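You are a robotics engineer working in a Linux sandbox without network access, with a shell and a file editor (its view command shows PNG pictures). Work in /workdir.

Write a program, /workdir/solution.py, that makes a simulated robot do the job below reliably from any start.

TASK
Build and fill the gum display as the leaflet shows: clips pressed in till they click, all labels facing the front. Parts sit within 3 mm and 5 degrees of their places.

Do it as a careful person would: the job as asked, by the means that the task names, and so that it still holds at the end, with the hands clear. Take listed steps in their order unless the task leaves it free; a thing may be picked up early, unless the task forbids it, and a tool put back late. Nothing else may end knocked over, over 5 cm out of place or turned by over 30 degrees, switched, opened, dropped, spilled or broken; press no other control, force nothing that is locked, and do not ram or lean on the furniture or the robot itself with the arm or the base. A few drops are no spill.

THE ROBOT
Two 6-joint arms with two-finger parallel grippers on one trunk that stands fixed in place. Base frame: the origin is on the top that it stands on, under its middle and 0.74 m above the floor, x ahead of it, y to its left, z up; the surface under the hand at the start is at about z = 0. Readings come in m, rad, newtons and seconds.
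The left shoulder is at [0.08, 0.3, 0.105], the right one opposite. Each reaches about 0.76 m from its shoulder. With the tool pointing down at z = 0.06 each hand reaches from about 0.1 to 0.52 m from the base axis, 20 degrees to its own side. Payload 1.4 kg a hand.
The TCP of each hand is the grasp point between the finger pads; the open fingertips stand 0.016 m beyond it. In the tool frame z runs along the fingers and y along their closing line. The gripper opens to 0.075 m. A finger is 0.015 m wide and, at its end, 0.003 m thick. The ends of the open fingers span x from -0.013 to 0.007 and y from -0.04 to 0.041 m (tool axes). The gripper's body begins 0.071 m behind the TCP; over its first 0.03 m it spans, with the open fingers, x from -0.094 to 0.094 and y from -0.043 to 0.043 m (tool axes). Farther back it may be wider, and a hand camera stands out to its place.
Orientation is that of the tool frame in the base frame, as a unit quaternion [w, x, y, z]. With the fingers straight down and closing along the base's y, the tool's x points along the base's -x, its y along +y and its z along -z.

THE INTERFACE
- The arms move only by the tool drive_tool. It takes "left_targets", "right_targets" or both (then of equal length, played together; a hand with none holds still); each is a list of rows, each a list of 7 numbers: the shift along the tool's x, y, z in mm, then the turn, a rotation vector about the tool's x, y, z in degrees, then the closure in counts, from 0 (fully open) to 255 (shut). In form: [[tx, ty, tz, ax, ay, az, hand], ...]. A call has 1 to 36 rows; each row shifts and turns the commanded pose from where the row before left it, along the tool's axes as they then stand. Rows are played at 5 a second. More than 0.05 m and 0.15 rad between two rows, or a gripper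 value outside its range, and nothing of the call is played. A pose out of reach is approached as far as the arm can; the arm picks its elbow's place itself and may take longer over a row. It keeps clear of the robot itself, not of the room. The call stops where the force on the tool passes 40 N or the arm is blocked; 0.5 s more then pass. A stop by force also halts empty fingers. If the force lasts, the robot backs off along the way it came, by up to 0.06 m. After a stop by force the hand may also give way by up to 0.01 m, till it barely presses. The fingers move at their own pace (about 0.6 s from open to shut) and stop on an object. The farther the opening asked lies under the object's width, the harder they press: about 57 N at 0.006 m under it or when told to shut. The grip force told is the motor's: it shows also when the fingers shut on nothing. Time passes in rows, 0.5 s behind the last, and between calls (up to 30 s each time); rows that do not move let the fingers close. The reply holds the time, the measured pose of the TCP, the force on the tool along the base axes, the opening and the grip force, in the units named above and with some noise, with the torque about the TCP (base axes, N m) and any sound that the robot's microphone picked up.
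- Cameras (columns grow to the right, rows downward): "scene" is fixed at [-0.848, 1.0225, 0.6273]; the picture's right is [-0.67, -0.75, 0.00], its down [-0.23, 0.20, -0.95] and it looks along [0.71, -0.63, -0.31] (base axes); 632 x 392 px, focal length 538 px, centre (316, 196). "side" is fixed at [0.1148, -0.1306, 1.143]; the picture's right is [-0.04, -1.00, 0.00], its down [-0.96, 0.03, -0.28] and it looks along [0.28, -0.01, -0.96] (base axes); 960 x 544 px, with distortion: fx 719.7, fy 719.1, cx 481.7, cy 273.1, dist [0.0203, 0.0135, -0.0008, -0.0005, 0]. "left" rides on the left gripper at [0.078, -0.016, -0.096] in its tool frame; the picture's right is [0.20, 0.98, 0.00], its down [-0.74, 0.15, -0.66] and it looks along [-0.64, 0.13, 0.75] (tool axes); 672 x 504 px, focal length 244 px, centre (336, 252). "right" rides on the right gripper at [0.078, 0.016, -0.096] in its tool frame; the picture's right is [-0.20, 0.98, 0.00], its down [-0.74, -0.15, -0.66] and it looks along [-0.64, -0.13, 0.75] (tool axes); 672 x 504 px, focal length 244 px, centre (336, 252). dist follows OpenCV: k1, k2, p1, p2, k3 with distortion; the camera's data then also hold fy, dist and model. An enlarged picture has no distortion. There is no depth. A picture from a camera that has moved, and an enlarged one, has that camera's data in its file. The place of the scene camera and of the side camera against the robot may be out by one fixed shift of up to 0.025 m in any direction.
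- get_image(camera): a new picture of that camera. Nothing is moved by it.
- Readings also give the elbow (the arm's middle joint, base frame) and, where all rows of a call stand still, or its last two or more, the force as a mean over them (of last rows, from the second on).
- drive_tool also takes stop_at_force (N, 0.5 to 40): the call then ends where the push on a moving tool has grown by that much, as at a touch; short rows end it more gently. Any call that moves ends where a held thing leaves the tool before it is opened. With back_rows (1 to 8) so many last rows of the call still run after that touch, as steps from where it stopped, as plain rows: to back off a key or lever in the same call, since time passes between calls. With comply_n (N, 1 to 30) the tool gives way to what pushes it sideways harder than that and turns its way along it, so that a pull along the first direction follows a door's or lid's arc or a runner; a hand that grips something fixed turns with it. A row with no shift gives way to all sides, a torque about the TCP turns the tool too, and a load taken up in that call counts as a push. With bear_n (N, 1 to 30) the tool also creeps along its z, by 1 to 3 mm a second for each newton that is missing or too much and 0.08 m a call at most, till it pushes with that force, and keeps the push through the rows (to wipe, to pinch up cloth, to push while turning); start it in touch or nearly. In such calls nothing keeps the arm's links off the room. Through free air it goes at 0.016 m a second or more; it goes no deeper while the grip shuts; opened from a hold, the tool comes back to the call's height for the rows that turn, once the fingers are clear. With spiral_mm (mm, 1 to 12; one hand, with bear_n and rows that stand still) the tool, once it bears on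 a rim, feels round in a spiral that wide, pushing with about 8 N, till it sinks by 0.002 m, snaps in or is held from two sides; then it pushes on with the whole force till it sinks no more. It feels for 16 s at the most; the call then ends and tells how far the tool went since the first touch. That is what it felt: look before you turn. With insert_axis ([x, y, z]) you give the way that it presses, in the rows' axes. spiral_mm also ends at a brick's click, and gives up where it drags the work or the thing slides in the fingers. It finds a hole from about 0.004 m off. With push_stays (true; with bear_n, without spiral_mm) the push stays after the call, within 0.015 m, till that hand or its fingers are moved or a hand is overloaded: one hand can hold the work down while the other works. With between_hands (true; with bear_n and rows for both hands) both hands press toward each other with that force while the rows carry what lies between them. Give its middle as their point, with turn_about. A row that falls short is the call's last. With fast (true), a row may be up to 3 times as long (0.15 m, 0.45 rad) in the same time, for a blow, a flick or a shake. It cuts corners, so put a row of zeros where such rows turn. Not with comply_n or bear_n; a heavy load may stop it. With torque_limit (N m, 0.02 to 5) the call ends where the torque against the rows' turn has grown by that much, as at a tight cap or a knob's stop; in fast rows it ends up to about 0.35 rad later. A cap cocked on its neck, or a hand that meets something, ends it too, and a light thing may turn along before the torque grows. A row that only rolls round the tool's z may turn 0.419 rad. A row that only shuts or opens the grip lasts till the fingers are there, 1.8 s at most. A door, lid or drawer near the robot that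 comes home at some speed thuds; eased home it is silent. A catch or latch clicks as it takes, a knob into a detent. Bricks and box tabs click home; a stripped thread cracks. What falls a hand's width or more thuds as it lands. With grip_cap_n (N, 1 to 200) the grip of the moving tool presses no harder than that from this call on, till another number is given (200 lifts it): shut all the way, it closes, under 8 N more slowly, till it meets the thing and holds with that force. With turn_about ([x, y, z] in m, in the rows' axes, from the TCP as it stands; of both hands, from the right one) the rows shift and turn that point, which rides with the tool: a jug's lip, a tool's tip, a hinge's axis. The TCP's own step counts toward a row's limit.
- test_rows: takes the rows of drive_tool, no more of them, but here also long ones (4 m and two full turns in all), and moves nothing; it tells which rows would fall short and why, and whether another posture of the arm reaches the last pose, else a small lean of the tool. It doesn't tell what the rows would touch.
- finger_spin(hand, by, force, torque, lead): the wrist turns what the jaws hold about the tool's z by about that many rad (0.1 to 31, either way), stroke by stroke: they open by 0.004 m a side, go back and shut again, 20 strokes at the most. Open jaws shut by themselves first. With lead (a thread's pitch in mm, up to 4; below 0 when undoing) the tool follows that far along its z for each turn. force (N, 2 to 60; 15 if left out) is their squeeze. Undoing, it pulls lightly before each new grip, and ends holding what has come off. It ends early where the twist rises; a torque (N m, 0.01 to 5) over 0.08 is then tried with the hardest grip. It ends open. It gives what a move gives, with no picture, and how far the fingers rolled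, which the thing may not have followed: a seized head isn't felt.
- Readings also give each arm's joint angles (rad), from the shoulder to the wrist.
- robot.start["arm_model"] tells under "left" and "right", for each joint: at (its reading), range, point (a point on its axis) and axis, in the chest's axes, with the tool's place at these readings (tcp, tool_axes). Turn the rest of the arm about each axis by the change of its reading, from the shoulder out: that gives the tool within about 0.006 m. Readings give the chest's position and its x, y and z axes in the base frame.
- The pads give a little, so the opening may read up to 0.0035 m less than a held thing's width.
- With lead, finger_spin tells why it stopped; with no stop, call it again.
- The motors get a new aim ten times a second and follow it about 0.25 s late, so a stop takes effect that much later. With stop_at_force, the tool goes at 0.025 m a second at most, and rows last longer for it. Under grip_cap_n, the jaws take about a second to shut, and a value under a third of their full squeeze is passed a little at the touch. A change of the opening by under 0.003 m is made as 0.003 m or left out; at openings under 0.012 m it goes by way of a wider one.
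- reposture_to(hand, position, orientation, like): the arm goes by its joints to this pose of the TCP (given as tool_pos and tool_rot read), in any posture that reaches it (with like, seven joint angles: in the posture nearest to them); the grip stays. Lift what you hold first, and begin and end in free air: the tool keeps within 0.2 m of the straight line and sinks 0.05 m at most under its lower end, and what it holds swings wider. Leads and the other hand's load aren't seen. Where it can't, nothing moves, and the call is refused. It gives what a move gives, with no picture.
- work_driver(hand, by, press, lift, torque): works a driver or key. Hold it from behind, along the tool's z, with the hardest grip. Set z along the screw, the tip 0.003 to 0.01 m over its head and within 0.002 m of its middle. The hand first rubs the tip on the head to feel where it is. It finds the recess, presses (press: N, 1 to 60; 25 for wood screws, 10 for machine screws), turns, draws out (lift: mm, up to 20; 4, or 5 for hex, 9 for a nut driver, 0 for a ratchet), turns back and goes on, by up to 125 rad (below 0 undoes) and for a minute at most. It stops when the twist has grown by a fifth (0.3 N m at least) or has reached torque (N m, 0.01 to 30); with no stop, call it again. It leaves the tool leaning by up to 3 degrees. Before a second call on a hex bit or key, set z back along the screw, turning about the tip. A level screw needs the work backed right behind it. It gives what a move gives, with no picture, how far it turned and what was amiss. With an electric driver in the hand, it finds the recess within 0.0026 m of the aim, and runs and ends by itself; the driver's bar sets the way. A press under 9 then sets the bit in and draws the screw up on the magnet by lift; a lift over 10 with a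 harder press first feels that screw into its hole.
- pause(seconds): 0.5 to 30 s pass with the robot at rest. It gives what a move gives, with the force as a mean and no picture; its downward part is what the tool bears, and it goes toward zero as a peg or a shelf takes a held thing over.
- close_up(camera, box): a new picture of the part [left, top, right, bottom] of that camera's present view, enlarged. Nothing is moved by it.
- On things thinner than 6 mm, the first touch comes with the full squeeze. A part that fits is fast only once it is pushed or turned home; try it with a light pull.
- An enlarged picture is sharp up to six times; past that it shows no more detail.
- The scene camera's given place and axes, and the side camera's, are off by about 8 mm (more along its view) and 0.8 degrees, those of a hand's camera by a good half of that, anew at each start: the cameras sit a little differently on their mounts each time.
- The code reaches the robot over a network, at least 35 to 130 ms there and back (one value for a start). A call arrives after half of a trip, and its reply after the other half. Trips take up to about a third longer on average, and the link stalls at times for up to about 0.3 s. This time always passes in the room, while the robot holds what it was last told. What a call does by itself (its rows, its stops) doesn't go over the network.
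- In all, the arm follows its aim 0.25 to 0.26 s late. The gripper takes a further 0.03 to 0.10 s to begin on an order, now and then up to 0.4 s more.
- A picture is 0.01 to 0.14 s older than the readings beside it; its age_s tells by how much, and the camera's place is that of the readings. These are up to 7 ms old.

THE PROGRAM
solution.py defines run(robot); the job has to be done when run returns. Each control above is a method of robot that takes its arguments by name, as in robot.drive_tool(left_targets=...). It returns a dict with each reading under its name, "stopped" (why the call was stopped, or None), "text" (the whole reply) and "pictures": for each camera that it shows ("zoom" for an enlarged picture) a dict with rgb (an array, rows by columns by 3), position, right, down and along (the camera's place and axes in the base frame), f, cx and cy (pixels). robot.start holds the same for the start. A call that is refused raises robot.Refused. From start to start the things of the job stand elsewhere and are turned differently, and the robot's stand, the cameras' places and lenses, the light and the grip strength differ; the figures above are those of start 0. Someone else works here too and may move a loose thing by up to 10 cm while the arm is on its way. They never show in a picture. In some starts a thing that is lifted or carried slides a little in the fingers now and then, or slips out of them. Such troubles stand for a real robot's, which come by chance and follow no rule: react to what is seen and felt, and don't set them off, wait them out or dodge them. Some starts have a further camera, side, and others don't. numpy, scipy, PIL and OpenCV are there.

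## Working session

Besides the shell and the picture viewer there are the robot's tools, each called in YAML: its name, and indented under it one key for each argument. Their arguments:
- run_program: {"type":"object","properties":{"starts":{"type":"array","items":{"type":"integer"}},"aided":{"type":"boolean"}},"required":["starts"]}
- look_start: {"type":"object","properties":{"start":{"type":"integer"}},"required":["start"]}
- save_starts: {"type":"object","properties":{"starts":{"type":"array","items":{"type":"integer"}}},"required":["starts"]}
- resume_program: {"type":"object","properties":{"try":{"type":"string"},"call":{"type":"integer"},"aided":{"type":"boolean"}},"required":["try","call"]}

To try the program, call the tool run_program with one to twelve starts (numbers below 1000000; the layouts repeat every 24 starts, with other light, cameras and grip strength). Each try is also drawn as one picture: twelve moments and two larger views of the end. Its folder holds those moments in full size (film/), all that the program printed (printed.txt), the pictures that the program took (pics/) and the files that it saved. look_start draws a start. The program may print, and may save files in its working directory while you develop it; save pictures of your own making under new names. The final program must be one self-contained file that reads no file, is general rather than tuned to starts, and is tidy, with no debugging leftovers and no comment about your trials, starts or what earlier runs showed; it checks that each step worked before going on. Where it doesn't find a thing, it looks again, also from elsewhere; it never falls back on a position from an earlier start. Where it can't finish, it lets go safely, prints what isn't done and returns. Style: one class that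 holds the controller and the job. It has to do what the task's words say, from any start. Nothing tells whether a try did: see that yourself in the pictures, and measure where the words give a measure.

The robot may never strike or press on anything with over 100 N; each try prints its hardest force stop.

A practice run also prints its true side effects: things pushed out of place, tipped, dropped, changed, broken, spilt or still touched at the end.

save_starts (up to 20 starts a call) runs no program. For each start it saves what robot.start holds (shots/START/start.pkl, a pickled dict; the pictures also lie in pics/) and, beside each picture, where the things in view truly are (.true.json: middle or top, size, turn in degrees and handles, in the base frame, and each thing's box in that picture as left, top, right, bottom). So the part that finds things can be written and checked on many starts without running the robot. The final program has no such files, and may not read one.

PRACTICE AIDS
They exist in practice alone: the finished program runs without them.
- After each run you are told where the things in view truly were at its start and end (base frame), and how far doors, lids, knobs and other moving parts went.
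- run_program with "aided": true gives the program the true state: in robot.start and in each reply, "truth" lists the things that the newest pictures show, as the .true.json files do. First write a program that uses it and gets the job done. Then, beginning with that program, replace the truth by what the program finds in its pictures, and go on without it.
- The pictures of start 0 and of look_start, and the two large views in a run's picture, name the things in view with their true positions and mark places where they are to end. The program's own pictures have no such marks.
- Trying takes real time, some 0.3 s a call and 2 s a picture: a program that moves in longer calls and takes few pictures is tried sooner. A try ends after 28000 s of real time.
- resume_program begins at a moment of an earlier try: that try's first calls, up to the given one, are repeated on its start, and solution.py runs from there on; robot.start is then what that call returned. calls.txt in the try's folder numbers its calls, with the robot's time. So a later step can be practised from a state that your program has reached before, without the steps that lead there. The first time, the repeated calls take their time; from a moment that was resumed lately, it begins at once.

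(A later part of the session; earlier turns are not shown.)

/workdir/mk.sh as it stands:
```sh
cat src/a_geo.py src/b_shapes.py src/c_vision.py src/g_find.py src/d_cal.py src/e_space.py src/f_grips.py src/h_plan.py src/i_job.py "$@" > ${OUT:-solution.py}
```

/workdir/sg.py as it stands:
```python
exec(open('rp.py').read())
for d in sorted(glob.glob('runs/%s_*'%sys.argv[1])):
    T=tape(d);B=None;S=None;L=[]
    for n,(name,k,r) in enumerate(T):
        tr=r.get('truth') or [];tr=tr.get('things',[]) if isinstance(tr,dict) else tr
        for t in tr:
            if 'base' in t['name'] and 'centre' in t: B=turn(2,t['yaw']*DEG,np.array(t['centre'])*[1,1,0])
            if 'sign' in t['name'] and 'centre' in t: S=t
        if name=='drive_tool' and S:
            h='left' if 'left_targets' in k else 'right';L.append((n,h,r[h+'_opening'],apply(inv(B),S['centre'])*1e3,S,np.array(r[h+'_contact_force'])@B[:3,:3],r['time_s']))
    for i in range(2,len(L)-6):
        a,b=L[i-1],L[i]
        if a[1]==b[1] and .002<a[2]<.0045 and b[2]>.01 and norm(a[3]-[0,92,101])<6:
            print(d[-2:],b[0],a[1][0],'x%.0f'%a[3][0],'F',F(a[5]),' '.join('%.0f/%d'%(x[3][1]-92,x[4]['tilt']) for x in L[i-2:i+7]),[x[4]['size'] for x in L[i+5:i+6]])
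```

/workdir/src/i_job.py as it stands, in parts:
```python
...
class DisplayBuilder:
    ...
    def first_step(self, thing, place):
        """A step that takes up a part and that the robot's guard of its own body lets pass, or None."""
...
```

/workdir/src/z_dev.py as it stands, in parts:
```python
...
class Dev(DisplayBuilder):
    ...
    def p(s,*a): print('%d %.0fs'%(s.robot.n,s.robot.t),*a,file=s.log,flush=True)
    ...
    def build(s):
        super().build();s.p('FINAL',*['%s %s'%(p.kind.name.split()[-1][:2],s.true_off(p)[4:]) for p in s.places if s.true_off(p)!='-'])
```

run_program:
  starts: [39,42,35,40,38]
  aided: true

```text
start 39: the program ran to its end; ended at 516 s after 360 calls; force stops 0; side effects: none; picture: runs/028_start39/film.png
truly, at the start (base frame, m): display base middle [0.414, -0.185, 0.019], turned -88.0 degrees; mint gum pot middle [0.449, -0.446, 0.038], turned 27.0 degrees; mint gum pot middle [0.358, -0.445, 0.038], turned 173.0 degrees; strawberry gum pot middle [0.526, -0.518, 0.038], turned -71.0 degrees; strawberry gum pot middle [0.252, -0.341, 0.038], turned -115.0 degrees; lemon gum pot middle [0.374, -0.69, 0.038], turned -103.0 degrees; lemon gum pot middle [0.176, -0.403, 0.038], turned -4.0 degrees; header sign middle [0.422, -0.591, 0.089], turned -173.0 degrees; lane divider middle [0.152, -0.256, 0.005], turned -164.0 degrees; lane divider middle [0.187, -0.079, 0.005], turned 69.0 degrees; lane divider middle [0.27, 0.079, 0.005], turned 60.0 degrees; lane divider middle [0.287, 0.264, 0.005], turned 169.0 degrees; front rail middle [0.43, 0.229, 0.005], turned 123.0 degrees; pusher middle [0.468, 0.033, 0.012], turned 162.0 degrees; mint price ticket middle [0.34, -0.528, 0.004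], turned -23.0 degrees; pusher middle [0.395, 0.068, 0.012], turned 5.0 degrees
truly, at the end (base frame, m): display base middle [0.414, -0.185, 0.019], turned -88.0 degrees; mint gum pot middle [0.449, -0.446, 0.038], turned 27.0 degrees; mint gum pot middle [0.358, -0.445, 0.038], turned 173.0 degrees; strawberry gum pot middle [0.526, -0.518, 0.038], turned -71.0 degrees; strawberry gum pot middle [0.252, -0.341, 0.038], turned -115.0 degrees; lemon gum pot middle [0.374, -0.69, 0.038], turned -103.0 degrees; lemon gum pot middle [0.176, -0.403, 0.038], turned -4.0 degrees; header sign middle [0.506, -0.182, 0.101], turned -88.0 degrees; lane divider middle [0.152, -0.256, 0.005], turned -164.0 degrees; lane divider middle [0.187, -0.079, 0.005], turned 69.0 degrees; lane divider middle [0.27, 0.079, 0.005], turned 60.0 degrees; lane divider middle [0.287, 0.264, 0.005], turned 169.0 degrees; front rail middle [0.43, 0.229, 0.005], turned 123.0 degrees; pusher middle [0.468, 0.033, 0.012], turned 162.0 degrees; mint price ticket middle [0.34, -0.528, 0.004], turned -23.0 degrees; pusher middle [0.395, 0.068, 0.012], turned 5.0 degrees

start 42: the program ran to its end; ended at 574 s after 405 calls; force stops 0; side effects: none; picture: runs/028_start42/film.png
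truly, at the start (base frame, m): display base middle [0.404, -0.188, 0.019], turned -90.0 degrees; mint gum pot middle [0.398, -0.527, 0.038], turned 88.0 degrees; mint gum pot middle [0.192, -0.391, 0.038], turned 47.0 degrees; strawberry gum pot middle [0.432, -0.384, 0.038], turned -158.0 degrees; strawberry gum pot middle [0.658, -0.446, 0.038], turned 80.0 degrees; lemon gum pot middle [0.529, -0.441, 0.038], turned 147.0 degrees; lemon gum pot middle [0.346, -0.44, 0.038], turned 33.0 degrees; header sign middle [0.453, -0.609, 0.089], turned -173.0 degrees; lane divider middle [0.474, 0.163, 0.005], turned 8.0 degrees; lane divider middle [0.147, 0.172, 0.005], turned -106.0 degrees; lane divider middle [0.194, 0.009, 0.005], turned -161.0 degrees; lane divider middle [0.375, 0.065, 0.005], turned 102.0 degrees; front rail middle [0.36, 0.288, 0.005], turned -87.0 degrees; pusher middle [0.259, 0.131, 0.012], turned -172.0 degrees; mint price ticket middle [0.165, -0.484, 0.004], turned -70.0 degrees; pusher middle [0.27, 0.036, 0.012], turned 148.0 degrees
truly, at the end (base frame, m): display base middle [0.404, -0.188, 0.019], turned -90.0 degrees; mint gum pot middle [0.398, -0.527, 0.038], turned 88.0 degrees; mint gum pot middle [0.192, -0.391, 0.038], turned 47.0 degrees; strawberry gum pot middle [0.432, -0.384, 0.038], turned -158.0 degrees; strawberry gum pot middle [0.658, -0.446, 0.038], turned 80.0 degrees; lemon gum pot middle [0.529, -0.441, 0.038], turned 147.0 degrees; lemon gum pot middle [0.346, -0.44, 0.038], turned 33.0 degrees; header sign middle [0.496, -0.188, 0.101], turned -89.0 degrees; lane divider middle [0.474, 0.163, 0.005], turned 8.0 degrees; lane divider middle [0.147, 0.172, 0.005], turned -106.0 degrees; lane divider middle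 [0.194, 0.009, 0.005], turned -161.0 degrees; lane divider middle [0.375, 0.065, 0.005], turned 102.0 degrees; front rail middle [0.36, 0.288, 0.005], turned -87.0 degrees; pusher middle [0.259, 0.131, 0.012], turned -172.0 degrees; mint price ticket middle [0.165, -0.484, 0.004], turned -70.0 degrees; pusher middle [0.27, 0.036, 0.012], turned 148.0 degrees

start 35: the program ran to its end; ended at 491 s after 353 calls; force stops 0; side effects: none; picture: runs/028_start35/film.png
truly, at the start (base frame, m): display base middle [0.38, -0.093, 0.019], turned -76.0 degrees; mint gum pot middle [0.535, -0.576, 0.038], turned -39.0 degrees; mint gum pot middle [0.42, -0.288, 0.038], turned -134.0 degrees; strawberry gum pot middle [0.31, -0.423, 0.038], turned -81.0 degrees; strawberry gum pot middle [0.123, -0.206, 0.038], turned 19.0 degrees; lemon gum pot middle [0.391, -0.43, 0.038], turned -73.0 degrees; lemon gum pot middle [0.3, -0.337, 0.038], turned -44.0 degrees; header sign middle [0.452, -0.508, 0.089], turned -166.0 degrees; lane divider middle [0.12, 0.171, 0.005], turned 135.0 degrees; lane divider middle [0.421, 0.096, 0.005], turned -88.0 degrees; lane divider middle [0.185, -0.043, 0.005], turned -179.0 degrees; lane divider middle [0.332, 0.267, 0.005], turned -82.0 degrees; front rail middle [0.235, 0.365, 0.005], turned -131.0 degrees; pusher middle [0.501, 0.232, 0.012], turned 2.0 degrees; mint price ticket middle [0.53, -0.317, 0.004], turned 18.0 degrees; pusher middle [0.105, 0.053, 0.012], turned 171.0 degrees
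truly, at the end (base frame, m): display base middle [0.38, -0.093, 0.019], turned -76.0 degrees; mint gum pot middle [0.535, -0.576, 0.038], turned -39.0 degrees; mint gum pot middle [0.42, -0.288, 0.038], turned -134.0 degrees; strawberry gum pot middle [0.31, -0.423, 0.038], turned -81.0 degrees; strawberry gum pot middle [0.123, -0.206, 0.038], turned 19.0 degrees; lemon gum pot middle [0.391, -0.43, 0.038], turned -73.0 degrees; lemon gum pot middle [0.3, -0.337, 0.038], turned -44.0 degrees; header sign middle [0.469, -0.071, 0.101], turned -76.0 degrees; lane divider middle [0.12, 0.171, 0.005], turned 135.0 degrees; lane divider middle [0.421, 0.096, 0.005], turned -88.0 degrees; lane divider middle [0.185, -0.043, 0.005], turned -179.0 degrees; lane divider middle [0.332, 0.267, 0.005], turned -82.0 degrees; front rail middle [0.235, 0.365, 0.005], turned -131.0 degrees; pusher middle [0.501, 0.232, 0.012], turned 2.0 degrees; mint price ticket middle [0.53, -0.317, 0.004], turned 18.0 degrees; pusher middle [0.105, 0.053, 0.012], turned 171.0 degrees

start 40: the program ran to its end; ended at 487 s after 342 calls; force stops 0; side effects: none; picture: runs/028_start40/film.png
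truly, at the start (base frame, m): display base middle [0.387, -0.084, 0.019], turned -98.0 degrees; mint gum pot middle [0.347, -0.299, 0.038], turned -98.0 degrees; mint gum pot middle [0.342, -0.413, 0.038], turned 179.0 degrees; strawberry gum pot middle [0.202, -0.546, 0.038], turned -175.0 degrees; strawberry gum pot middle [0.499, -0.333, 0.038], turned -169.0 degrees; lemon gum pot middle [0.069, -0.156, 0.038], turned 150.0 degrees; lemon gum pot middle [0.484, -0.583, 0.038], turned 143.0 degrees; header sign middle [0.348, -0.499, 0.089], turned -180.0 degrees; lane divider middle [0.136, 0.03, 0.005], turned -129.0 degrees; lane divider middle [0.381, 0.128, 0.005], turned 75.0 degrees; lane divider middle [0.137, -0.093, 0.005], turned 83.0 degrees; lane divider middle [0.136, 0.184, 0.005], turned 123.0 degrees; front rail middle [0.333, 0.309, 0.005], turned 179.0 degrees; pusher middle [0.437, 0.22, 0.012], turned 131.0 degrees; mint price ticket middle [0.185, -0.193, 0.004], turned -179.0 degrees; pusher middle [0.16, 0.348, 0.012], turned -75.0 degrees
truly, at the end (base frame, m): display base middle [0.387, -0.084, 0.019], turned -98.0 degrees; mint gum pot middle [0.347, -0.299, 0.038], turned -98.0 degrees; mint gum pot middle [0.342, -0.413, 0.038], turned 179.0 degrees; strawberry gum pot middle [0.202, -0.546, 0.038], turned -175.0 degrees; strawberry gum pot middle [0.499, -0.333, 0.038], turned -169.0 degrees; lemon gum pot middle [0.069, -0.156, 0.038], turned 150.0 degrees; lemon gum pot middle [0.484, -0.583, 0.038], turned 143.0 degrees; header sign middle [0.478, -0.096, 0.101], turned -98.0 degrees; lane divider middle [0.136, 0.03, 0.005], turned -129.0 degrees; lane divider middle [0.381, 0.128, 0.005], turned 75.0 degrees; lane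 divider middle [0.137, -0.093, 0.005], turned 83.0 degrees; lane divider middle [0.136, 0.184, 0.005], turned 123.0 degrees; front rail middle [0.333, 0.309, 0.005], turned 179.0 degrees; pusher middle [0.437, 0.22, 0.012], turned 131.0 degrees; mint price ticket middle [0.185, -0.193, 0.004], turned -179.0 degrees; pusher middle [0.16, 0.348, 0.012], turned -75.0 degrees

start 38: the program ran to its end; ended at 526 s after 358 calls; force stops 0; side effects: none; picture: runs/028_start38/film.png
truly, at the start (base frame, m): display base middle [0.371, -0.141, 0.019], turned -91.0 degrees; mint gum pot middle [0.495, -0.613, 0.038], turned 98.0 degrees; mint gum pot middle [0.152, -0.56, 0.038], turned -175.0 degrees; strawberry gum pot middle [0.385, -0.309, 0.038], turned -157.0 degrees; strawberry gum pot middle [0.156, -0.23, 0.038], turned -49.0 degrees; lemon gum pot middle [0.191, -0.396, 0.038], turned 11.0 degrees; lemon gum pot middle [0.504, -0.521, 0.038], turned 97.0 degrees; header sign middle [0.329, -0.561, 0.089], turned 179.0 degrees; lane divider middle [0.367, 0.119, 0.005], turned 79.0 degrees; lane divider middle [0.164, 0.246, 0.005], turned 171.0 degrees; lane divider middle [0.559, 0.037, 0.005], turned 14.0 degrees; lane divider middle [0.134, -0.008, 0.005], turned 116.0 degrees; front rail middle [0.41, 0.204, 0.005], turned -170.0 degrees; pusher middle [0.102, -0.131, 0.012], turned 65.0 degrees; mint price ticket middle [0.39, -0.428, 0.004], turned -180.0 degrees; pusher middle [0.409, 0.299, 0.012], turned -21.0 degrees
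truly, at the end (base frame, m): display base middle [0.371, -0.142, 0.019], turned -91.0 degrees; mint gum pot middle [0.495, -0.613, 0.038], turned 98.0 degrees; mint gum pot middle [0.152, -0.56, 0.038], turned -175.0 degrees; strawberry gum pot middle [0.385, -0.309, 0.038], turned -157.0 degrees; strawberry gum pot middle [0.156, -0.23, 0.038], turned -49.0 degrees; lemon gum pot middle [0.191, -0.396, 0.038], turned 11.0 degrees; lemon gum pot middle [0.504, -0.521, 0.038], turned 97.0 degrees; header sign middle [0.459, -0.144, 0.101], turned -91.0 degrees; lane divider middle [0.367, 0.119, 0.005], turned 79.0 degrees; lane divider middle [0.164, 0.246, 0.005], turned 171.0 degrees; lane divider middle [0.559, 0.037, 0.005], turned 14.0 degrees; lane divider middle [0.134, -0.008, 0.005], turned 116.0 degrees; front rail middle [0.41, 0.204, 0.005], turned -170.0 degrees; pusher middle [0.102, -0.131, 0.012], turned 65.0 degrees; mint price ticket middle [0.39, -0.428, 0.004], turned -180.0 degrees; pusher middle [0.409, 0.299, 0.012], turned -21.0 degrees
```

```bash
cd /workdir; python sg.py 028 | cut -c1-90; python sm.py $(ls -dv runs/028_*) | cut -c1-300
```

```text
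35  si:RL.hh(.49)_ si:L.hh si:L.hh si:L.hh si:L.hh si:L.hh END
38  si:RL.hh si:L.hh si:L.hh si:L.hh si:L.hh si:L.hh(1.24)_ END
39  si:RL.hhhh si:L.hh si:L.hh si:L.hh si:L.hh si:L.hh END
40  si:R.hh si:R.hh(1.28)_ si:R.hh si:R.hh si:R.hh si:R.hh END
42  si:RL.h5, si:L.hh si:L.hh si:L.hh si:L.h6, si:L.hh END
```

```bash
cd /workdir && cat > src/r_drop.py <<'EOF'
Dev.DROPS={'pot':(0.3,2),'divider':(0.12,1),'pusher':(0.15,1),'ticket':(0.15,1),'rail':(0.3,1),'sign':(0.3,1)}
def run(robot):
    s=Dev(robot);s.build();s.p('END')
EOF
sh mk.sh src/z_dev.py src/r_drop.py
```

```text
(no output)
```

run_program:
  starts: [34,46,33,45,26,28,29,30,37,41,47,25]
  aided: true

```text
start 34: the program ran to its end; ended at 1674 s after 1285 calls; force stops 0; side effects: none; picture: runs/029_start34/film.png
truly, at the start (base frame, m): display base middle [0.328, -0.134, 0.019], turned 5.0 degrees; mint gum pot middle [0.442, -0.316, 0.038], turned 3.0 degrees; mint gum pot middle [0.354, -0.3, 0.038], turned -27.0 degrees; strawberry gum pot middle [0.156, -0.296, 0.038], turned 162.0 degrees; strawberry gum pot middle [0.52, -0.341, 0.038], turned -57.0 degrees; lemon gum pot middle [0.257, -0.488, 0.038], turned -58.0 degrees; lemon gum pot middle [0.565, -0.556, 0.038], turned 79.0 degrees; header sign middle [0.408, -0.55, 0.089], turned -175.0 degrees; lane divider middle [0.318, 0.046, 0.005], turned 50.0 degrees; lane divider middle [0.508, 0.222, 0.005], turned 73.0 degrees; lane divider middle [0.284, 0.171, 0.02], turned -82.0 degrees; lane divider middle [0.192, 0.065, 0.005], turned 157.0 degrees; front rail middle [0.269, 0.322, 0.005], turned 25.0 degrees; pusher middle [0.487, 0.112, 0.012], turned -152.0 degrees; mint price ticket middle [0.507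, -0.42, 0.004], turned -57.0 degrees; pusher middle [0.494, -0.136, 0.012], turned -101.0 degrees
truly, at the end (base frame, m): display base middle [0.328, -0.134, 0.019], turned 5.0 degrees; mint gum pot middle [0.265, -0.17, 0.052], turned 6.0 degrees; mint gum pot middle [0.26, -0.119, 0.052], turned 6.0 degrees; strawberry gum pot middle [0.331, -0.164, 0.052], turned -176.0 degrees; strawberry gum pot middle [0.327, -0.114, 0.052], turned 5.0 degrees; lemon gum pot middle [0.393, -0.108, 0.052], turned 5.0 degrees; lemon gum pot middle [0.396, -0.159, 0.052], turned -176.0 degrees; header sign middle [0.321, -0.042, 0.101], turned 5.0 degrees; lane divider middle [0.361, -0.121, 0.029], turned -175.0 degrees; lane divider middle [0.426, -0.116, 0.029], turned -176.0 degrees; lane divider middle [0.229, -0.132, 0.029], turned 5.0 degrees; lane divider middle [0.295, -0.126, 0.029], turned -175.0 degrees; front rail middle [0.333, -0.195, 0.022], turned 5.0 degrees; pusher middle [0.324, -0.075, 0.038], turned 5.0 degrees; mint price ticket middle [0.27, -0.229, 0.025], turned 5.0 degrees; pusher middle [0.389, -0.069, 0.038], turned 5.0 degrees
The display is built and filled.

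start 46: the program ran to its end; ended at 3310 s after 2067 calls; force stops 0; side effects: none; picture: runs/029_start46/film.png
truly, at the start (base frame, m): display base middle [0.419, -0.208, 0.019], turned -84.0 degrees; mint gum pot middle [0.527, -0.477, 0.038], turned -11.0 degrees; mint gum pot middle [0.477, -0.381, 0.038], turned -75.0 degrees; strawberry gum pot middle [0.353, -0.557, 0.038], turned -156.0 degrees; strawberry gum pot middle [0.351, -0.471, 0.038], turned 177.0 degrees; lemon gum pot middle [0.483, -0.716, 0.038], turned 176.0 degrees; lemon gum pot middle [0.3, -0.385, 0.038], turned 97.0 degrees; header sign middle [0.432, -0.627, 0.089], turned -174.0 degrees; lane divider middle [0.226, -0.174, 0.005], turned -139.0 degrees; lane divider middle [0.289, -0.037, 0.005], turned 64.0 degrees; lane divider middle [0.506, 0.132, 0.005], turned -174.0 degrees; lane divider middle [0.413, 0.047, 0.005], turned 41.0 degrees; front rail middle [0.316, 0.201, 0.005], turned -174.0 degrees; pusher middle [0.269, 0.14, 0.012], turned 104.0 degrees; mint price ticket middle [0.233, -0.577, 0.004], turned 14.0 degrees; pusher middle [0.417, -0.058, 0.012], turned 63.0 degrees
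truly, at the end (base frame, m): display base middle [0.419, -0.208, 0.019], turned -84.0 degrees; mint gum pot middle [0.382, -0.146, 0.052], turned 95.0 degrees; mint gum pot middle [0.431, -0.14, 0.052], turned -83.0 degrees; strawberry gum pot middle [0.39, -0.211, 0.052], turned -84.0 degrees; strawberry gum pot middle [0.439, -0.206, 0.052], turned -84.0 degrees; lemon gum pot middle [0.396, -0.277, 0.052], turned 97.0 degrees; lemon gum pot middle [0.446, -0.273, 0.052], turned 97.0 degrees; header sign middle [0.517, -0.409, 0.01], turned 98.0 degrees; lane divider middle [0.439, -0.306, 0.029], turned 96.0 degrees; lane divider middle [0.425, -0.175, 0.029], turned 96.0 degrees; lane divider middle [0.418, -0.109, 0.029], turned 96.0 degrees; lane divider middle [0.432, -0.24, 0.029], turned 96.0 degrees; front rail middle [0.357, -0.215, 0.022], turned 96.0 degrees; pusher middle [0.478, -0.202, 0.038], turned -84.0 degrees; mint price ticket middle [0.322, -0.153, 0.025], turned -84.0 degrees; pusher middle [0.47, -0.136, 0.038], turned -84.0 degrees
Not done: sign (no sign is in sight).

start 33: the program ran to its end; ended at 1483 s after 1110 calls; force stops 0; side effects: none; picture: runs/029_start33/film.png
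truly, at the start (base frame, m): display base middle [0.271, -0.227, 0.019], turned -9.0 degrees; mint gum pot middle [0.217, -0.714, 0.038], turned -25.0 degrees; mint gum pot middle [0.134, -0.404, 0.038], turned -118.0 degrees; strawberry gum pot middle [0.26, -0.417, 0.038], turned -2.0 degrees; strawberry gum pot middle [0.362, -0.448, 0.038], turned 99.0 degrees; lemon gum pot middle [0.321, -0.725, 0.038], turned 163.0 degrees; lemon gum pot middle [0.04, -0.511, 0.038], turned 63.0 degrees; header sign middle [0.293, -0.627, 0.089], turned 178.0 degrees; lane divider middle [0.449, -0.209, 0.005], turned 176.0 degrees; lane divider middle [0.384, -0.001, 0.005], turned -113.0 degrees; lane divider middle [0.185, 0.04, 0.005], turned 65.0 degrees; lane divider middle [0.39, 0.301, 0.005], turned 119.0 degrees; front rail middle [0.275, 0.153, 0.005], turned 171.0 degrees; pusher middle [0.076, -0.137, 0.012], turned 20.0 degrees; mint price ticket middle [0.443, -0.363, 0.004], turned 54.0 degrees; pusher middle [0.454, -0.084, 0.012], turned -69.0 degrees
truly, at the end (base frame, m): display base middle [0.271, -0.227, 0.019], turned -10.0 degrees; mint gum pot middle [0.217, -0.714, 0.038], turned -25.0 degrees; mint gum pot middle [0.134, -0.404, 0.038], turned -118.0 degrees; strawberry gum pot middle [0.26, -0.417, 0.038], turned -2.0 degrees; strawberry gum pot middle [0.362, -0.448, 0.038], turned 99.0 degrees; lemon gum pot middle [0.321, -0.725, 0.038], turned 163.0 degrees; lemon gum pot middle [0.04, -0.511, 0.038], turned 63.0 degrees; header sign middle [0.293, -0.627, 0.089], turned 178.0 degrees; lane divider middle [0.37, -0.234, 0.029], turned 170.0 degrees; lane divider middle [0.305, -0.223, 0.029], turned 171.0 degrees; lane divider middle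 [0.175, -0.201, 0.029], turned 170.0 degrees; lane divider middle [0.24, -0.212, 0.029], turned 171.0 degrees; front rail middle [0.261, -0.288, 0.022], turned -10.0 degrees; pusher middle [0.216, -0.158, 0.038], turned -10.0 degrees; mint price ticket middle [0.158, 0.066, 0.016], turned -179.0 degrees; pusher middle [0.281, -0.169, 0.038], turned -9.0 degrees
Not done: mint ticket, mint pot, strawberry pot, lemon pot, mint pot, strawberry pot, lemon pot, sign (forced drop).

start 45: the program ran to its end; ended at 2019 s after 1403 calls; force stops 0; side effects: none; picture: runs/029_start45/film.png
truly, at the start (base frame, m): display base middle [0.433, -0.206, 0.019], turned -75.0 degrees; mint gum pot middle [0.281, -0.302, 0.038], turned 136.0 degrees; mint gum pot middle [0.305, -0.393, 0.038], turned -107.0 degrees; strawberry gum pot middle [0.423, -0.516, 0.038], turned -97.0 degrees; strawberry gum pot middle [0.209, -0.54, 0.038], turned 5.0 degrees; lemon gum pot middle [0.48, -0.377, 0.038], turned 61.0 degrees; lemon gum pot middle [0.578, -0.71, 0.038], turned -137.0 degrees; header sign middle [0.494, -0.625, 0.089], turned -165.0 degrees; lane divider middle [0.198, -0.167, 0.005], turned 0.0 degrees; lane divider middle [0.186, -0.048, 0.02], turned -107.0 degrees; lane divider middle [0.559, 0.142, 0.005], turned -161.0 degrees; lane divider middle [0.319, 0.013, 0.005], turned -73.0 degrees; front rail middle [0.305, 0.268, 0.005], turned -56.0 degrees; pusher middle [0.466, 0.025, 0.012], turned -141.0 degrees; mint price ticket middle [0.465, -0.718, 0.004], turned -95.0 degrees; pusher middle [0.095, 0.049, 0.012], turned 65.0 degrees
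truly, at the end (base frame, m): display base middle [0.434, -0.206, 0.019], turned -75.0 degrees; mint gum pot middle [0.436, -0.137, 0.052], turned -75.0 degrees; mint gum pot middle [0.429, -0.275, 0.037], turned -75.0 degrees; strawberry gum pot middle [0.423, -0.516, 0.038], turned -97.0 degrees; strawberry gum pot middle [0.454, -0.201, 0.052], turned 105.0 degrees; lemon gum pot middle [0.305, -0.471, 0.023], turned -74.0 degrees; lemon gum pot middle [0.578, -0.71, 0.038], turned -137.0 degrees; header sign middle [0.494, -0.625, 0.089], turned -165.0 degrees; lane divider middle [0.452, -0.235, 0.029], turned 105.0 degrees; lane divider middle [0.418, -0.108, 0.029], turned -75.0 degrees; lane divider middle [0.469, -0.299, 0.029], turned 105.0 degrees; lane divider middle [0.435, -0.172, 0.029], turned 105.0 degrees; front rail middle [0.374, -0.222, 0.022], turned -75.0 degrees; pusher middle [0.474, -0.127, 0.038], turned -75.0 degrees; mint price ticket middle [0.33, -0.165, 0.025], turned -75.0 degrees; pusher middle [0.508, -0.254, 0.032], turned -75.0 degrees
Not done: lemon pot, mint pot, strawberry pot, lemon pot, sign (the right arm was stopped: stopped in row 5 (right hand): the held thing left the tool; the commanded pose is now the measured one).

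start 26: the program ran to its end; ended at 2869 s after 1980 calls; force stops 0; side effects: gum pot00 on the floor; picture: runs/029_start26/film.png
truly, at the start (base frame, m): display base middle [0.415, 0.197, 0.019], turned 2.0 degrees; mint gum pot middle [0.401, -0.014, 0.038], turned -54.0 degrees; mint gum pot middle [0.163, 0.283, 0.038], turned 153.0 degrees; strawberry gum pot middle [0.207, 0.062, 0.038], turned 5.0 degrees; strawberry gum pot middle [0.277, -0.027, 0.038], turned -127.0 degrees; lemon gum pot middle [0.484, -0.019, 0.038], turned -96.0 degrees; lemon gum pot middle [0.269, -0.278, 0.038], turned -33.0 degrees; header sign middle [0.296, -0.181, 0.089], turned 165.0 degrees; lane divider middle [0.465, 0.397, 0.005], turned -133.0 degrees; lane divider middle [0.33, 0.464, 0.005], turned 55.0 degrees; lane divider middle [0.694, 0.428, 0.005], turned -25.0 degrees; lane divider middle [0.314, 0.582, 0.005], turned -109.0 degrees; front rail middle [0.455, 0.702, 0.005], turned -82.0 degrees; pusher middle [0.638, 0.62, 0.012], turned -26.0 degrees; mint price ticket middle [0.136, 0.003, 0.004], turned -80.0 degrees; pusher middle [0.455, 0.557, 0.012], turned 80.0 degrees
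truly, at the end (base frame, m): display base middle [0.415, 0.197, 0.019], turned 2.0 degrees; mint gum pot middle [0.372, -0.461, -0.717], turned 133.0 degrees; mint gum pot middle [0.348, 0.214, 0.052], turned 2.0 degrees; strawberry gum pot middle [0.414, 0.217, 0.052], turned 2.0 degrees; strawberry gum pot middle [0.416, 0.166, 0.052], turned -178.0 degrees; lemon gum pot middle [0.48, 0.22, 0.052], turned 3.0 degrees; lemon gum pot middle [0.483, 0.169, 0.052], turned 2.0 degrees; header sign middle [0.296, -0.181, 0.089], turned 165.0 degrees; lane divider middle [0.448, 0.209, 0.029], turned -178.0 degrees; lane divider middle [0.316, 0.203, 0.029], turned 2.0 degrees; lane divider middle [0.514, 0.211, 0.029], turned -178.0 degrees; lane divider middle [0.382, 0.206, 0.029], turned -178.0 degrees; front rail middle [0.418, 0.135, 0.022], turned -178.0 degrees; pusher middle [0.479, 0.259, 0.038], turned 2.0 degrees; mint price ticket middle [0.353, 0.105, 0.025], turned 3.0 degrees; pusher middle [0.347, 0.253, 0.038], turned 2.0 degrees
Not done: mint pot, sign (no mint pot is in sight).

start 28: the program ran to its end; ended at 3164 s after 2142 calls; force stops 0; side effects: none; picture: runs/029_start28/film.png
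truly, at the start (base frame, m): display base middle [0.303, 0.258, 0.019], turned -6.0 degrees; mint gum pot middle [0.299, 0.07, 0.038], turned -122.0 degrees; mint gum pot middle [0.286, -0.28, 0.038], turned -122.0 degrees; strawberry gum pot middle [0.388, 0.022, 0.038], turned -12.0 degrees; strawberry gum pot middle [0.5, 0.123, 0.038], turned -86.0 degrees; lemon gum pot middle [0.447, -0.057, 0.038], turned 155.0 degrees; lemon gum pot middle [0.529, -0.122, 0.038], turned 52.0 degrees; header sign middle [0.328, -0.2, 0.089], turned 173.0 degrees; lane divider middle [0.516, 0.304, 0.005], turned -153.0 degrees; lane divider middle [0.356, 0.456, 0.005], turned -36.0 degrees; lane divider middle [0.221, 0.464, 0.005], turned 143.0 degrees; lane divider middle [0.342, 0.565, 0.005], turned -89.0 degrees; front rail middle [0.502, 0.696, 0.005], turned -2.0 degrees; pusher middle [0.615, 0.423, 0.012], turned 102.0 degrees; mint price ticket middle [0.132, -0.16, 0.004], turned -94.0 degrees; pusher middle [0.477, 0.522, 0.012], turned 124.0 degrees
truly, at the end (base frame, m): display base middle [0.303, 0.258, 0.019], turned -6.0 degrees; mint gum pot middle [0.233, 0.236, 0.052], turned 173.0 degrees; mint gum pot middle [0.24, 0.286, 0.052], turned -7.0 degrees; strawberry gum pot middle [0.305, 0.279, 0.052], turned -7.0 degrees; strawberry gum pot middle [0.299, 0.228, 0.052], turned -6.0 degrees; lemon gum pot middle [0.371, 0.27, 0.052], turned 174.0 degrees; lemon gum pot middle [0.365, 0.219, 0.052], turned 174.0 degrees; header sign middle [0.404, 0.073, 0.013], turned 108.0 degrees; lane divider middle [0.337, 0.264, 0.029], turned -6.0 degrees; lane divider middle [0.271, 0.271, 0.029], turned -6.0 degrees; lane divider middle [0.402, 0.257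, 0.029], turned -6.0 degrees; lane divider middle [0.205, 0.279, 0.029], turned -6.0 degrees; front rail middle [0.296, 0.196, 0.022], turned 173.0 degrees; pusher middle [0.375, 0.309, 0.038], turned -7.0 degrees; mint price ticket middle [0.227, 0.176, 0.025], turned -6.0 degrees; pusher middle [0.244, 0.324, 0.038], turned -7.0 degrees
Not done: sign (no sign is in sight).

start 29: the program ran to its end; ended at 2145 s after 1588 calls; force stops 0; side effects: none; picture: runs/029_start29/film.png
truly, at the start (base frame, m): display base middle [0.364, -0.213, 0.019], turned 2.0 degrees; mint gum pot middle [0.325, -0.485, 0.038], turned 125.0 degrees; mint gum pot middle [0.198, -0.288, 0.038], turned 167.0 degrees; strawberry gum pot middle [0.278, -0.398, 0.038], turned -164.0 degrees; strawberry gum pot middle [0.206, -0.678, 0.038], turned -51.0 degrees; lemon gum pot middle [0.169, -0.49, 0.038], turned -167.0 degrees; lemon gum pot middle [0.48, -0.376, 0.038], turned -90.0 degrees; header sign middle [0.357, -0.633, 0.089], turned -179.0 degrees; lane divider middle [0.449, 0.303, 0.005], turned -90.0 degrees; lane divider middle [0.159, -0.193, 0.005], turned -50.0 degrees; lane divider middle [0.486, 0.13, 0.005], turned 3.0 degrees; lane divider middle [0.232, -0.016, 0.005], turned -6.0 degrees; front rail middle [0.273, 0.188, 0.013], turned -1.0 degrees; pusher middle [0.135, -0.092, 0.012], turned -13.0 degrees; mint price ticket middle [0.201, -0.417, 0.004], turned -78.0 degrees; pusher middle [0.414, -0.029, 0.012], turned -98.0 degrees
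truly, at the end (base frame, m): display base middle [0.364, -0.213, 0.019], turned 2.0 degrees; mint gum pot middle [0.297, -0.195, 0.052], turned -177.0 degrees; mint gum pot middle [0.299, -0.245, 0.052], turned -179.0 degrees; strawberry gum pot middle [0.364, -0.192, 0.052], turned 3.0 degrees; strawberry gum pot middle [0.365, -0.242, 0.052], turned 1.0 degrees; lemon gum pot middle [0.429, -0.191, 0.052], turned 3.0 degrees; lemon gum pot middle [0.432, -0.241, 0.052], turned -178.0 degrees; header sign middle [0.361, -0.121, 0.101], turned 2.0 degrees; lane divider middle [0.265, -0.206, 0.029], turned -178.0 degrees; lane divider middle [0.463, -0.199, 0.029], turned -178.0 degrees; lane divider middle [0.397, -0.201, 0.029], turned -178.0 degrees; lane divider middle [0.331, -0.204, 0.029], turned 2.0 degrees; front rail middle [0.366, -0.274, 0.022], turned -178.0 degrees; pusher middle [0.428, -0.151, 0.038], turned 2.0 degrees; mint price ticket middle [0.301, -0.305, 0.025], turned 2.0 degrees; pusher middle [0.362, -0.154, 0.038], turned 2.0 degrees
The display is built and filled.

start 30: the program ran to its end; ended at 2915 s after 1924 calls; force stops 0; side effects: gum header on the floor; picture: runs/029_start30/film.png
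truly, at the start (base frame, m): display base middle [0.408, -0.232, 0.019], turned -87.0 degrees; mint gum pot middle [0.293, -0.602, 0.038], turned 76.0 degrees; mint gum pot middle [0.324, -0.45, 0.038], turned 35.0 degrees; strawberry gum pot middle [0.324, -0.744, 0.038], turned 4.0 degrees; strawberry gum pot middle [0.196, -0.547, 0.038], turned 128.0 degrees; lemon gum pot middle [0.442, -0.451, 0.038], turned -89.0 degrees; lemon gum pot middle [0.537, -0.714, 0.038], turned 90.0 degrees; header sign middle [0.39, -0.667, 0.089], turned -174.0 degrees; lane divider middle [0.222, -0.327, 0.005], turned 128.0 degrees; lane divider middle [0.382, 0.203, 0.005], turned 96.0 degrees; lane divider middle [0.221, -0.195, 0.005], turned -155.0 degrees; lane divider middle [0.366, 0.019, 0.005], turned -84.0 degrees; front rail middle [0.11, 0.029, 0.005], turned -66.0 degrees; pusher middle [0.502, 0.063, 0.012], turned 173.0 degrees; mint price ticket middle [0.233, -0.434, 0.004], turned 101.0 degrees; pusher middle [0.379, -0.037, 0.012], turned 108.0 degrees
truly, at the end (base frame, m): display base middle [0.408, -0.232, 0.019], turned -87.0 degrees; mint gum pot middle [0.373, -0.168, 0.052], turned 94.0 degrees; mint gum pot middle [0.424, -0.165, 0.052], turned 92.0 degrees; strawberry gum pot middle [0.377, -0.234, 0.052], turned 92.0 degrees; strawberry gum pot middle [0.427, -0.23, 0.052], turned -87.0 degrees; lemon gum pot middle [0.431, -0.297, 0.052], turned -87.0 degrees; lemon gum pot middle [0.38, -0.299, 0.052], turned 92.0 degrees; header sign middle [1.053, -0.419, -0.734], turned -148.0 degrees; lane divider middle [0.423, -0.33, 0.029], turned 93.0 degrees; lane divider middle [0.412, -0.133, 0.029], turned 93.0 degrees; lane divider middle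 [0.419, -0.264, 0.029], turned 93.0 degrees; lane divider middle [0.416, -0.198, 0.029], turned 93.0 degrees; front rail middle [0.346, -0.235, 0.022], turned 93.0 degrees; pusher middle [0.47, -0.295, 0.038], turned -87.0 degrees; mint price ticket middle [0.314, -0.171, 0.025], turned -87.0 degrees; pusher middle [0.466, -0.229, 0.038], turned -87.0 degrees
Not done: sign (no sign is in sight).

start 37: the program ran to its end; ended at 3076 s after 1961 calls; force stops 0; side effects: none; picture: runs/029_start37/film.png
truly, at the start (base frame, m): display base middle [0.378, -0.059, 0.019], turned -97.0 degrees; mint gum pot middle [0.081, -0.432, 0.038], turned 52.0 degrees; mint gum pot middle [0.366, -0.236, 0.038], turned -174.0 degrees; strawberry gum pot middle [0.143, -0.131, 0.038], turned 89.0 degrees; strawberry gum pot middle [0.288, -0.357, 0.038], turned 22.0 degrees; lemon gum pot middle [0.216, -0.074, 0.038], turned 93.0 degrees; lemon gum pot middle [0.271, -0.266, 0.038], turned 36.0 degrees; header sign middle [0.247, -0.464, 0.089], turned 170.0 degrees; lane divider middle [0.13, 0.033, 0.005], turned 124.0 degrees; lane divider middle [0.172, 0.209, 0.005], turned 55.0 degrees; lane divider middle [0.229, 0.354, 0.005], turned 1.0 degrees; lane divider middle [0.369, 0.263, 0.005], turned 46.0 degrees; front rail middle [0.431, 0.407, 0.005], turned 16.0 degrees; pusher middle [0.365, 0.114, 0.012], turned -93.0 degrees; mint price ticket middle [0.385, -0.347, 0.004], turned 130.0 degrees; pusher middle [0.459, 0.082, 0.012], turned 7.0 degrees
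truly, at the end (base frame, m): display base middle [0.378, -0.059, 0.019], turned -97.0 degrees; mint gum pot middle [0.356, 0.009, 0.052], turned -97.0 degrees; mint gum pot middle [0.406, 0.006, 0.052], turned -97.0 degrees; strawberry gum pot middle [0.399, -0.061, 0.052], turned -96.0 degrees; strawberry gum pot middle [0.349, -0.056, 0.052], turned 83.0 degrees; lemon gum pot middle [0.34, -0.12, 0.052], turned 83.0 degrees; lemon gum pot middle [0.39, -0.127, 0.052], turned 83.0 degrees; header sign middle [0.218, 0.004, 0.012], turned -102.0 degrees; lane divider middle [0.4, 0.038, 0.029], turned -97.0 degrees; lane divider middle [0.392, -0.027, 0.029], turned 83.0 degrees; lane divider middle [0.384, -0.093, 0.029], turned 83.0 degrees; lane divider middle [0.377, -0.158, 0.029], turned 83.0 degrees; front rail middle [0.317, -0.051, 0.022], turned 83.0 degrees; pusher middle [0.445, 0.0, 0.038], turned -97.0 degrees; mint price ticket middle [0.297, 0.018, 0.025], turned -97.0 degrees; pusher middle [0.437, -0.066, 0.038], turned -97.0 degrees
Not done: sign (no sign is in sight).

start 41: the program ran to its end; ended at 2072 s after 1546 calls; force stops 0; side effects: none; picture: runs/029_start41/film.png
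truly, at the start (base frame, m): display base middle [0.274, -0.103, 0.019], turned 19.0 degrees; mint gum pot middle [0.424, -0.428, 0.038], turned -86.0 degrees; mint gum pot middle [0.526, -0.119, 0.038], turned -152.0 degrees; strawberry gum pot middle [0.458, -0.27, 0.038], turned -13.0 degrees; strawberry gum pot middle [0.497, -0.387, 0.038], turned -16.0 degrees; lemon gum pot middle [0.242, -0.386, 0.038], turned -169.0 degrees; lemon gum pot middle [0.566, -0.323, 0.038], turned 132.0 degrees; header sign middle [0.479, -0.491, 0.089], turned -168.0 degrees; lane divider middle [0.299, 0.074, 0.02], turned -78.0 degrees; lane divider middle [0.434, 0.121, 0.005], turned -116.0 degrees; lane divider middle [0.28, 0.162, 0.005], turned 148.0 degrees; lane divider middle [0.177, 0.116, 0.005], turned -6.0 degrees; front rail middle [0.328, 0.388, 0.005], turned -13.0 degrees; pusher middle [0.511, -0.03, 0.012], turned -45.0 degrees; mint price ticket middle [0.327, -0.289, 0.004], turned 49.0 degrees; pusher middle [0.382, 0.297, 0.012], turned 68.0 degrees
truly, at the end (base frame, m): display base middle [0.274, -0.103, 0.019], turned 19.0 degrees; mint gum pot middle [0.206, -0.106, 0.052], turned 17.0 degrees; mint gum pot middle [0.221, -0.153, 0.052], turned -162.0 degrees; strawberry gum pot middle [0.283, -0.132, 0.052], turned -162.0 degrees; strawberry gum pot middle [0.268, -0.084, 0.052], turned -162.0 degrees; lemon gum pot middle [0.33, -0.064, 0.052], turned -163.0 degrees; lemon gum pot middle [0.347, -0.111, 0.052], turned -161.0 degrees; header sign middle [0.245, -0.016, 0.101], turned 19.0 degrees; lane divider middle [0.177, -0.125, 0.029], turned 19.0 degrees; lane divider middle [0.302, -0.083, 0.029], turned -162.0 degrees; lane divider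 middle [0.24, -0.104, 0.029], turned -161.0 degrees; lane divider middle [0.365, -0.062, 0.029], turned -161.0 degrees; front rail middle [0.294, -0.162, 0.022], turned -161.0 degrees; pusher middle [0.318, -0.026, 0.038], turned 19.0 degrees; mint price ticket middle [0.24, -0.21, 0.025], turned 19.0 degrees; pusher middle [0.193, -0.068, 0.038], turned 18.0 degrees
The display is built and filled.

start 47: the program ran to its end; ended at 2390 s after 1773 calls; force stops 0; side effects: none; picture: runs/029_start47/film.png
truly, at the start (base frame, m): display base middle [0.421, -0.222, 0.019], turned -84.0 degrees; mint gum pot middle [0.341, -0.423, 0.038], turned 51.0 degrees; mint gum pot middle [0.42, -0.491, 0.038], turned 5.0 degrees; strawberry gum pot middle [0.61, -0.733, 0.038], turned -45.0 degrees; strawberry gum pot middle [0.302, -0.544, 0.038], turned -135.0 degrees; lemon gum pot middle [0.252, -0.356, 0.038], turned -66.0 degrees; lemon gum pot middle [0.274, -0.64, 0.038], turned 113.0 degrees; header sign middle [0.436, -0.643, 0.089], turned -174.0 degrees; lane divider middle [0.259, -0.039, 0.005], turned -39.0 degrees; lane divider middle [0.228, -0.222, 0.005], turned -108.0 degrees; lane divider middle [0.506, 0.117, 0.005], turned 177.0 degrees; lane divider middle [0.381, 0.018, 0.005], turned 12.0 degrees; front rail middle [0.264, 0.207, 0.005], turned -170.0 degrees; pusher middle [0.464, -0.041, 0.012], turned -34.0 degrees; mint price ticket middle [0.522, -0.512, 0.004], turned 29.0 degrees; pusher middle [0.307, 0.081, 0.012], turned 172.0 degrees
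truly, at the end (base frame, m): display base middle [0.421, -0.222, 0.019], turned -84.0 degrees; mint gum pot middle [0.433, -0.156, 0.052], turned 96.0 degrees; mint gum pot middle [0.384, -0.16, 0.052], turned 96.0 degrees; strawberry gum pot middle [0.439, -0.222, 0.052], turned 96.0 degrees; strawberry gum pot middle [0.391, -0.226, 0.052], turned 96.0 degrees; lemon gum pot middle [0.448, -0.286, 0.052], turned -84.0 degrees; lemon gum pot middle [0.398, -0.29, 0.052], turned 97.0 degrees; header sign middle [0.512, -0.212, 0.101], turned -84.0 degrees; lane divider middle [0.435, -0.254, 0.029], turned -84.0 degrees; lane divider middle [0.442, -0.32, 0.029], turned 96.0 degrees; lane divider middle [0.42, -0.123, 0.029], turned 96.0 degrees; lane divider middle [0.427, -0.188, 0.029], turned 96.0 degrees; front rail middle [0.359, -0.229, 0.022], turned -84.0 degrees; pusher middle [0.48, -0.216, 0.038], turned -84.0 degrees; mint price ticket middle [0.324, -0.167, 0.025], turned -84.0 degrees; pusher middle [0.472, -0.15, 0.038], turned -84.0 degrees
The display is built and filled.

start 25: the program ran to its end; ended at 2072 s after 1551 calls; force stops 0; side effects: none; picture: runs/029_start25/film.png
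truly, at the start (base frame, m): display base middle [0.353, -0.088, 0.019], turned -73.0 degrees; mint gum pot middle [0.478, -0.622, 0.038], turned 120.0 degrees; mint gum pot middle [0.188, -0.253, 0.038], turned -163.0 degrees; strawberry gum pot middle [0.129, -0.398, 0.038], turned -147.0 degrees; strawberry gum pot middle [0.415, -0.316, 0.038], turned 36.0 degrees; lemon gum pot middle [0.331, -0.331, 0.038], turned 177.0 degrees; lemon gum pot middle [0.301, -0.582, 0.038], turned -146.0 degrees; header sign middle [0.443, -0.518, 0.089], turned -166.0 degrees; lane divider middle [0.156, -0.172, 0.005], turned 122.0 degrees; lane divider middle [0.253, 0.096, 0.005], turned 105.0 degrees; lane divider middle [0.119, -0.016, 0.005], turned -151.0 degrees; lane divider middle [0.342, 0.382, 0.005], turned 164.0 degrees; front rail middle [0.232, 0.214, 0.005], turned -143.0 degrees; pusher middle [0.448, 0.286, 0.012], turned 95.0 degrees; mint price ticket middle [0.208, -0.347, 0.004], turned -116.0 degrees; pusher middle [0.446, 0.113, 0.012], turned -162.0 degrees
truly, at the end (base frame, m): display base middle [0.353, -0.088, 0.019], turned -73.0 degrees; mint gum pot middle [0.305, -0.034, 0.052], turned 107.0 degrees; mint gum pot middle [0.352, -0.02, 0.052], turned -74.0 degrees; strawberry gum pot middle [0.323, -0.096, 0.052], turned -72.0 degrees; strawberry gum pot middle [0.371, -0.082, 0.052], turned 106.0 degrees; lemon gum pot middle [0.391, -0.144, 0.052], turned 107.0 degrees; lemon gum pot middle [0.343, -0.16, 0.052], turned -73.0 degrees; header sign middle [0.441, -0.061, 0.101], turned -73.0 degrees; lane divider middle [0.333, 0.01, 0.029], turned 107.0 degrees; lane divider middle [0.391, -0.179, 0.029], turned 107.0 degrees;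 lane divider middle [0.353, -0.053, 0.029], turned 107.0 degrees; lane divider middle [0.372, -0.116, 0.029], turned 107.0 degrees; front rail middle [0.293, -0.106, 0.022], turned -73.0 degrees; pusher middle [0.39, -0.007, 0.038], turned -73.0 degrees; mint price ticket middle [0.247, -0.051, 0.025], turned -74.0 degrees; pusher middle [0.428, -0.134, 0.038], turned -73.0 degrees
The display is built and filled.
```

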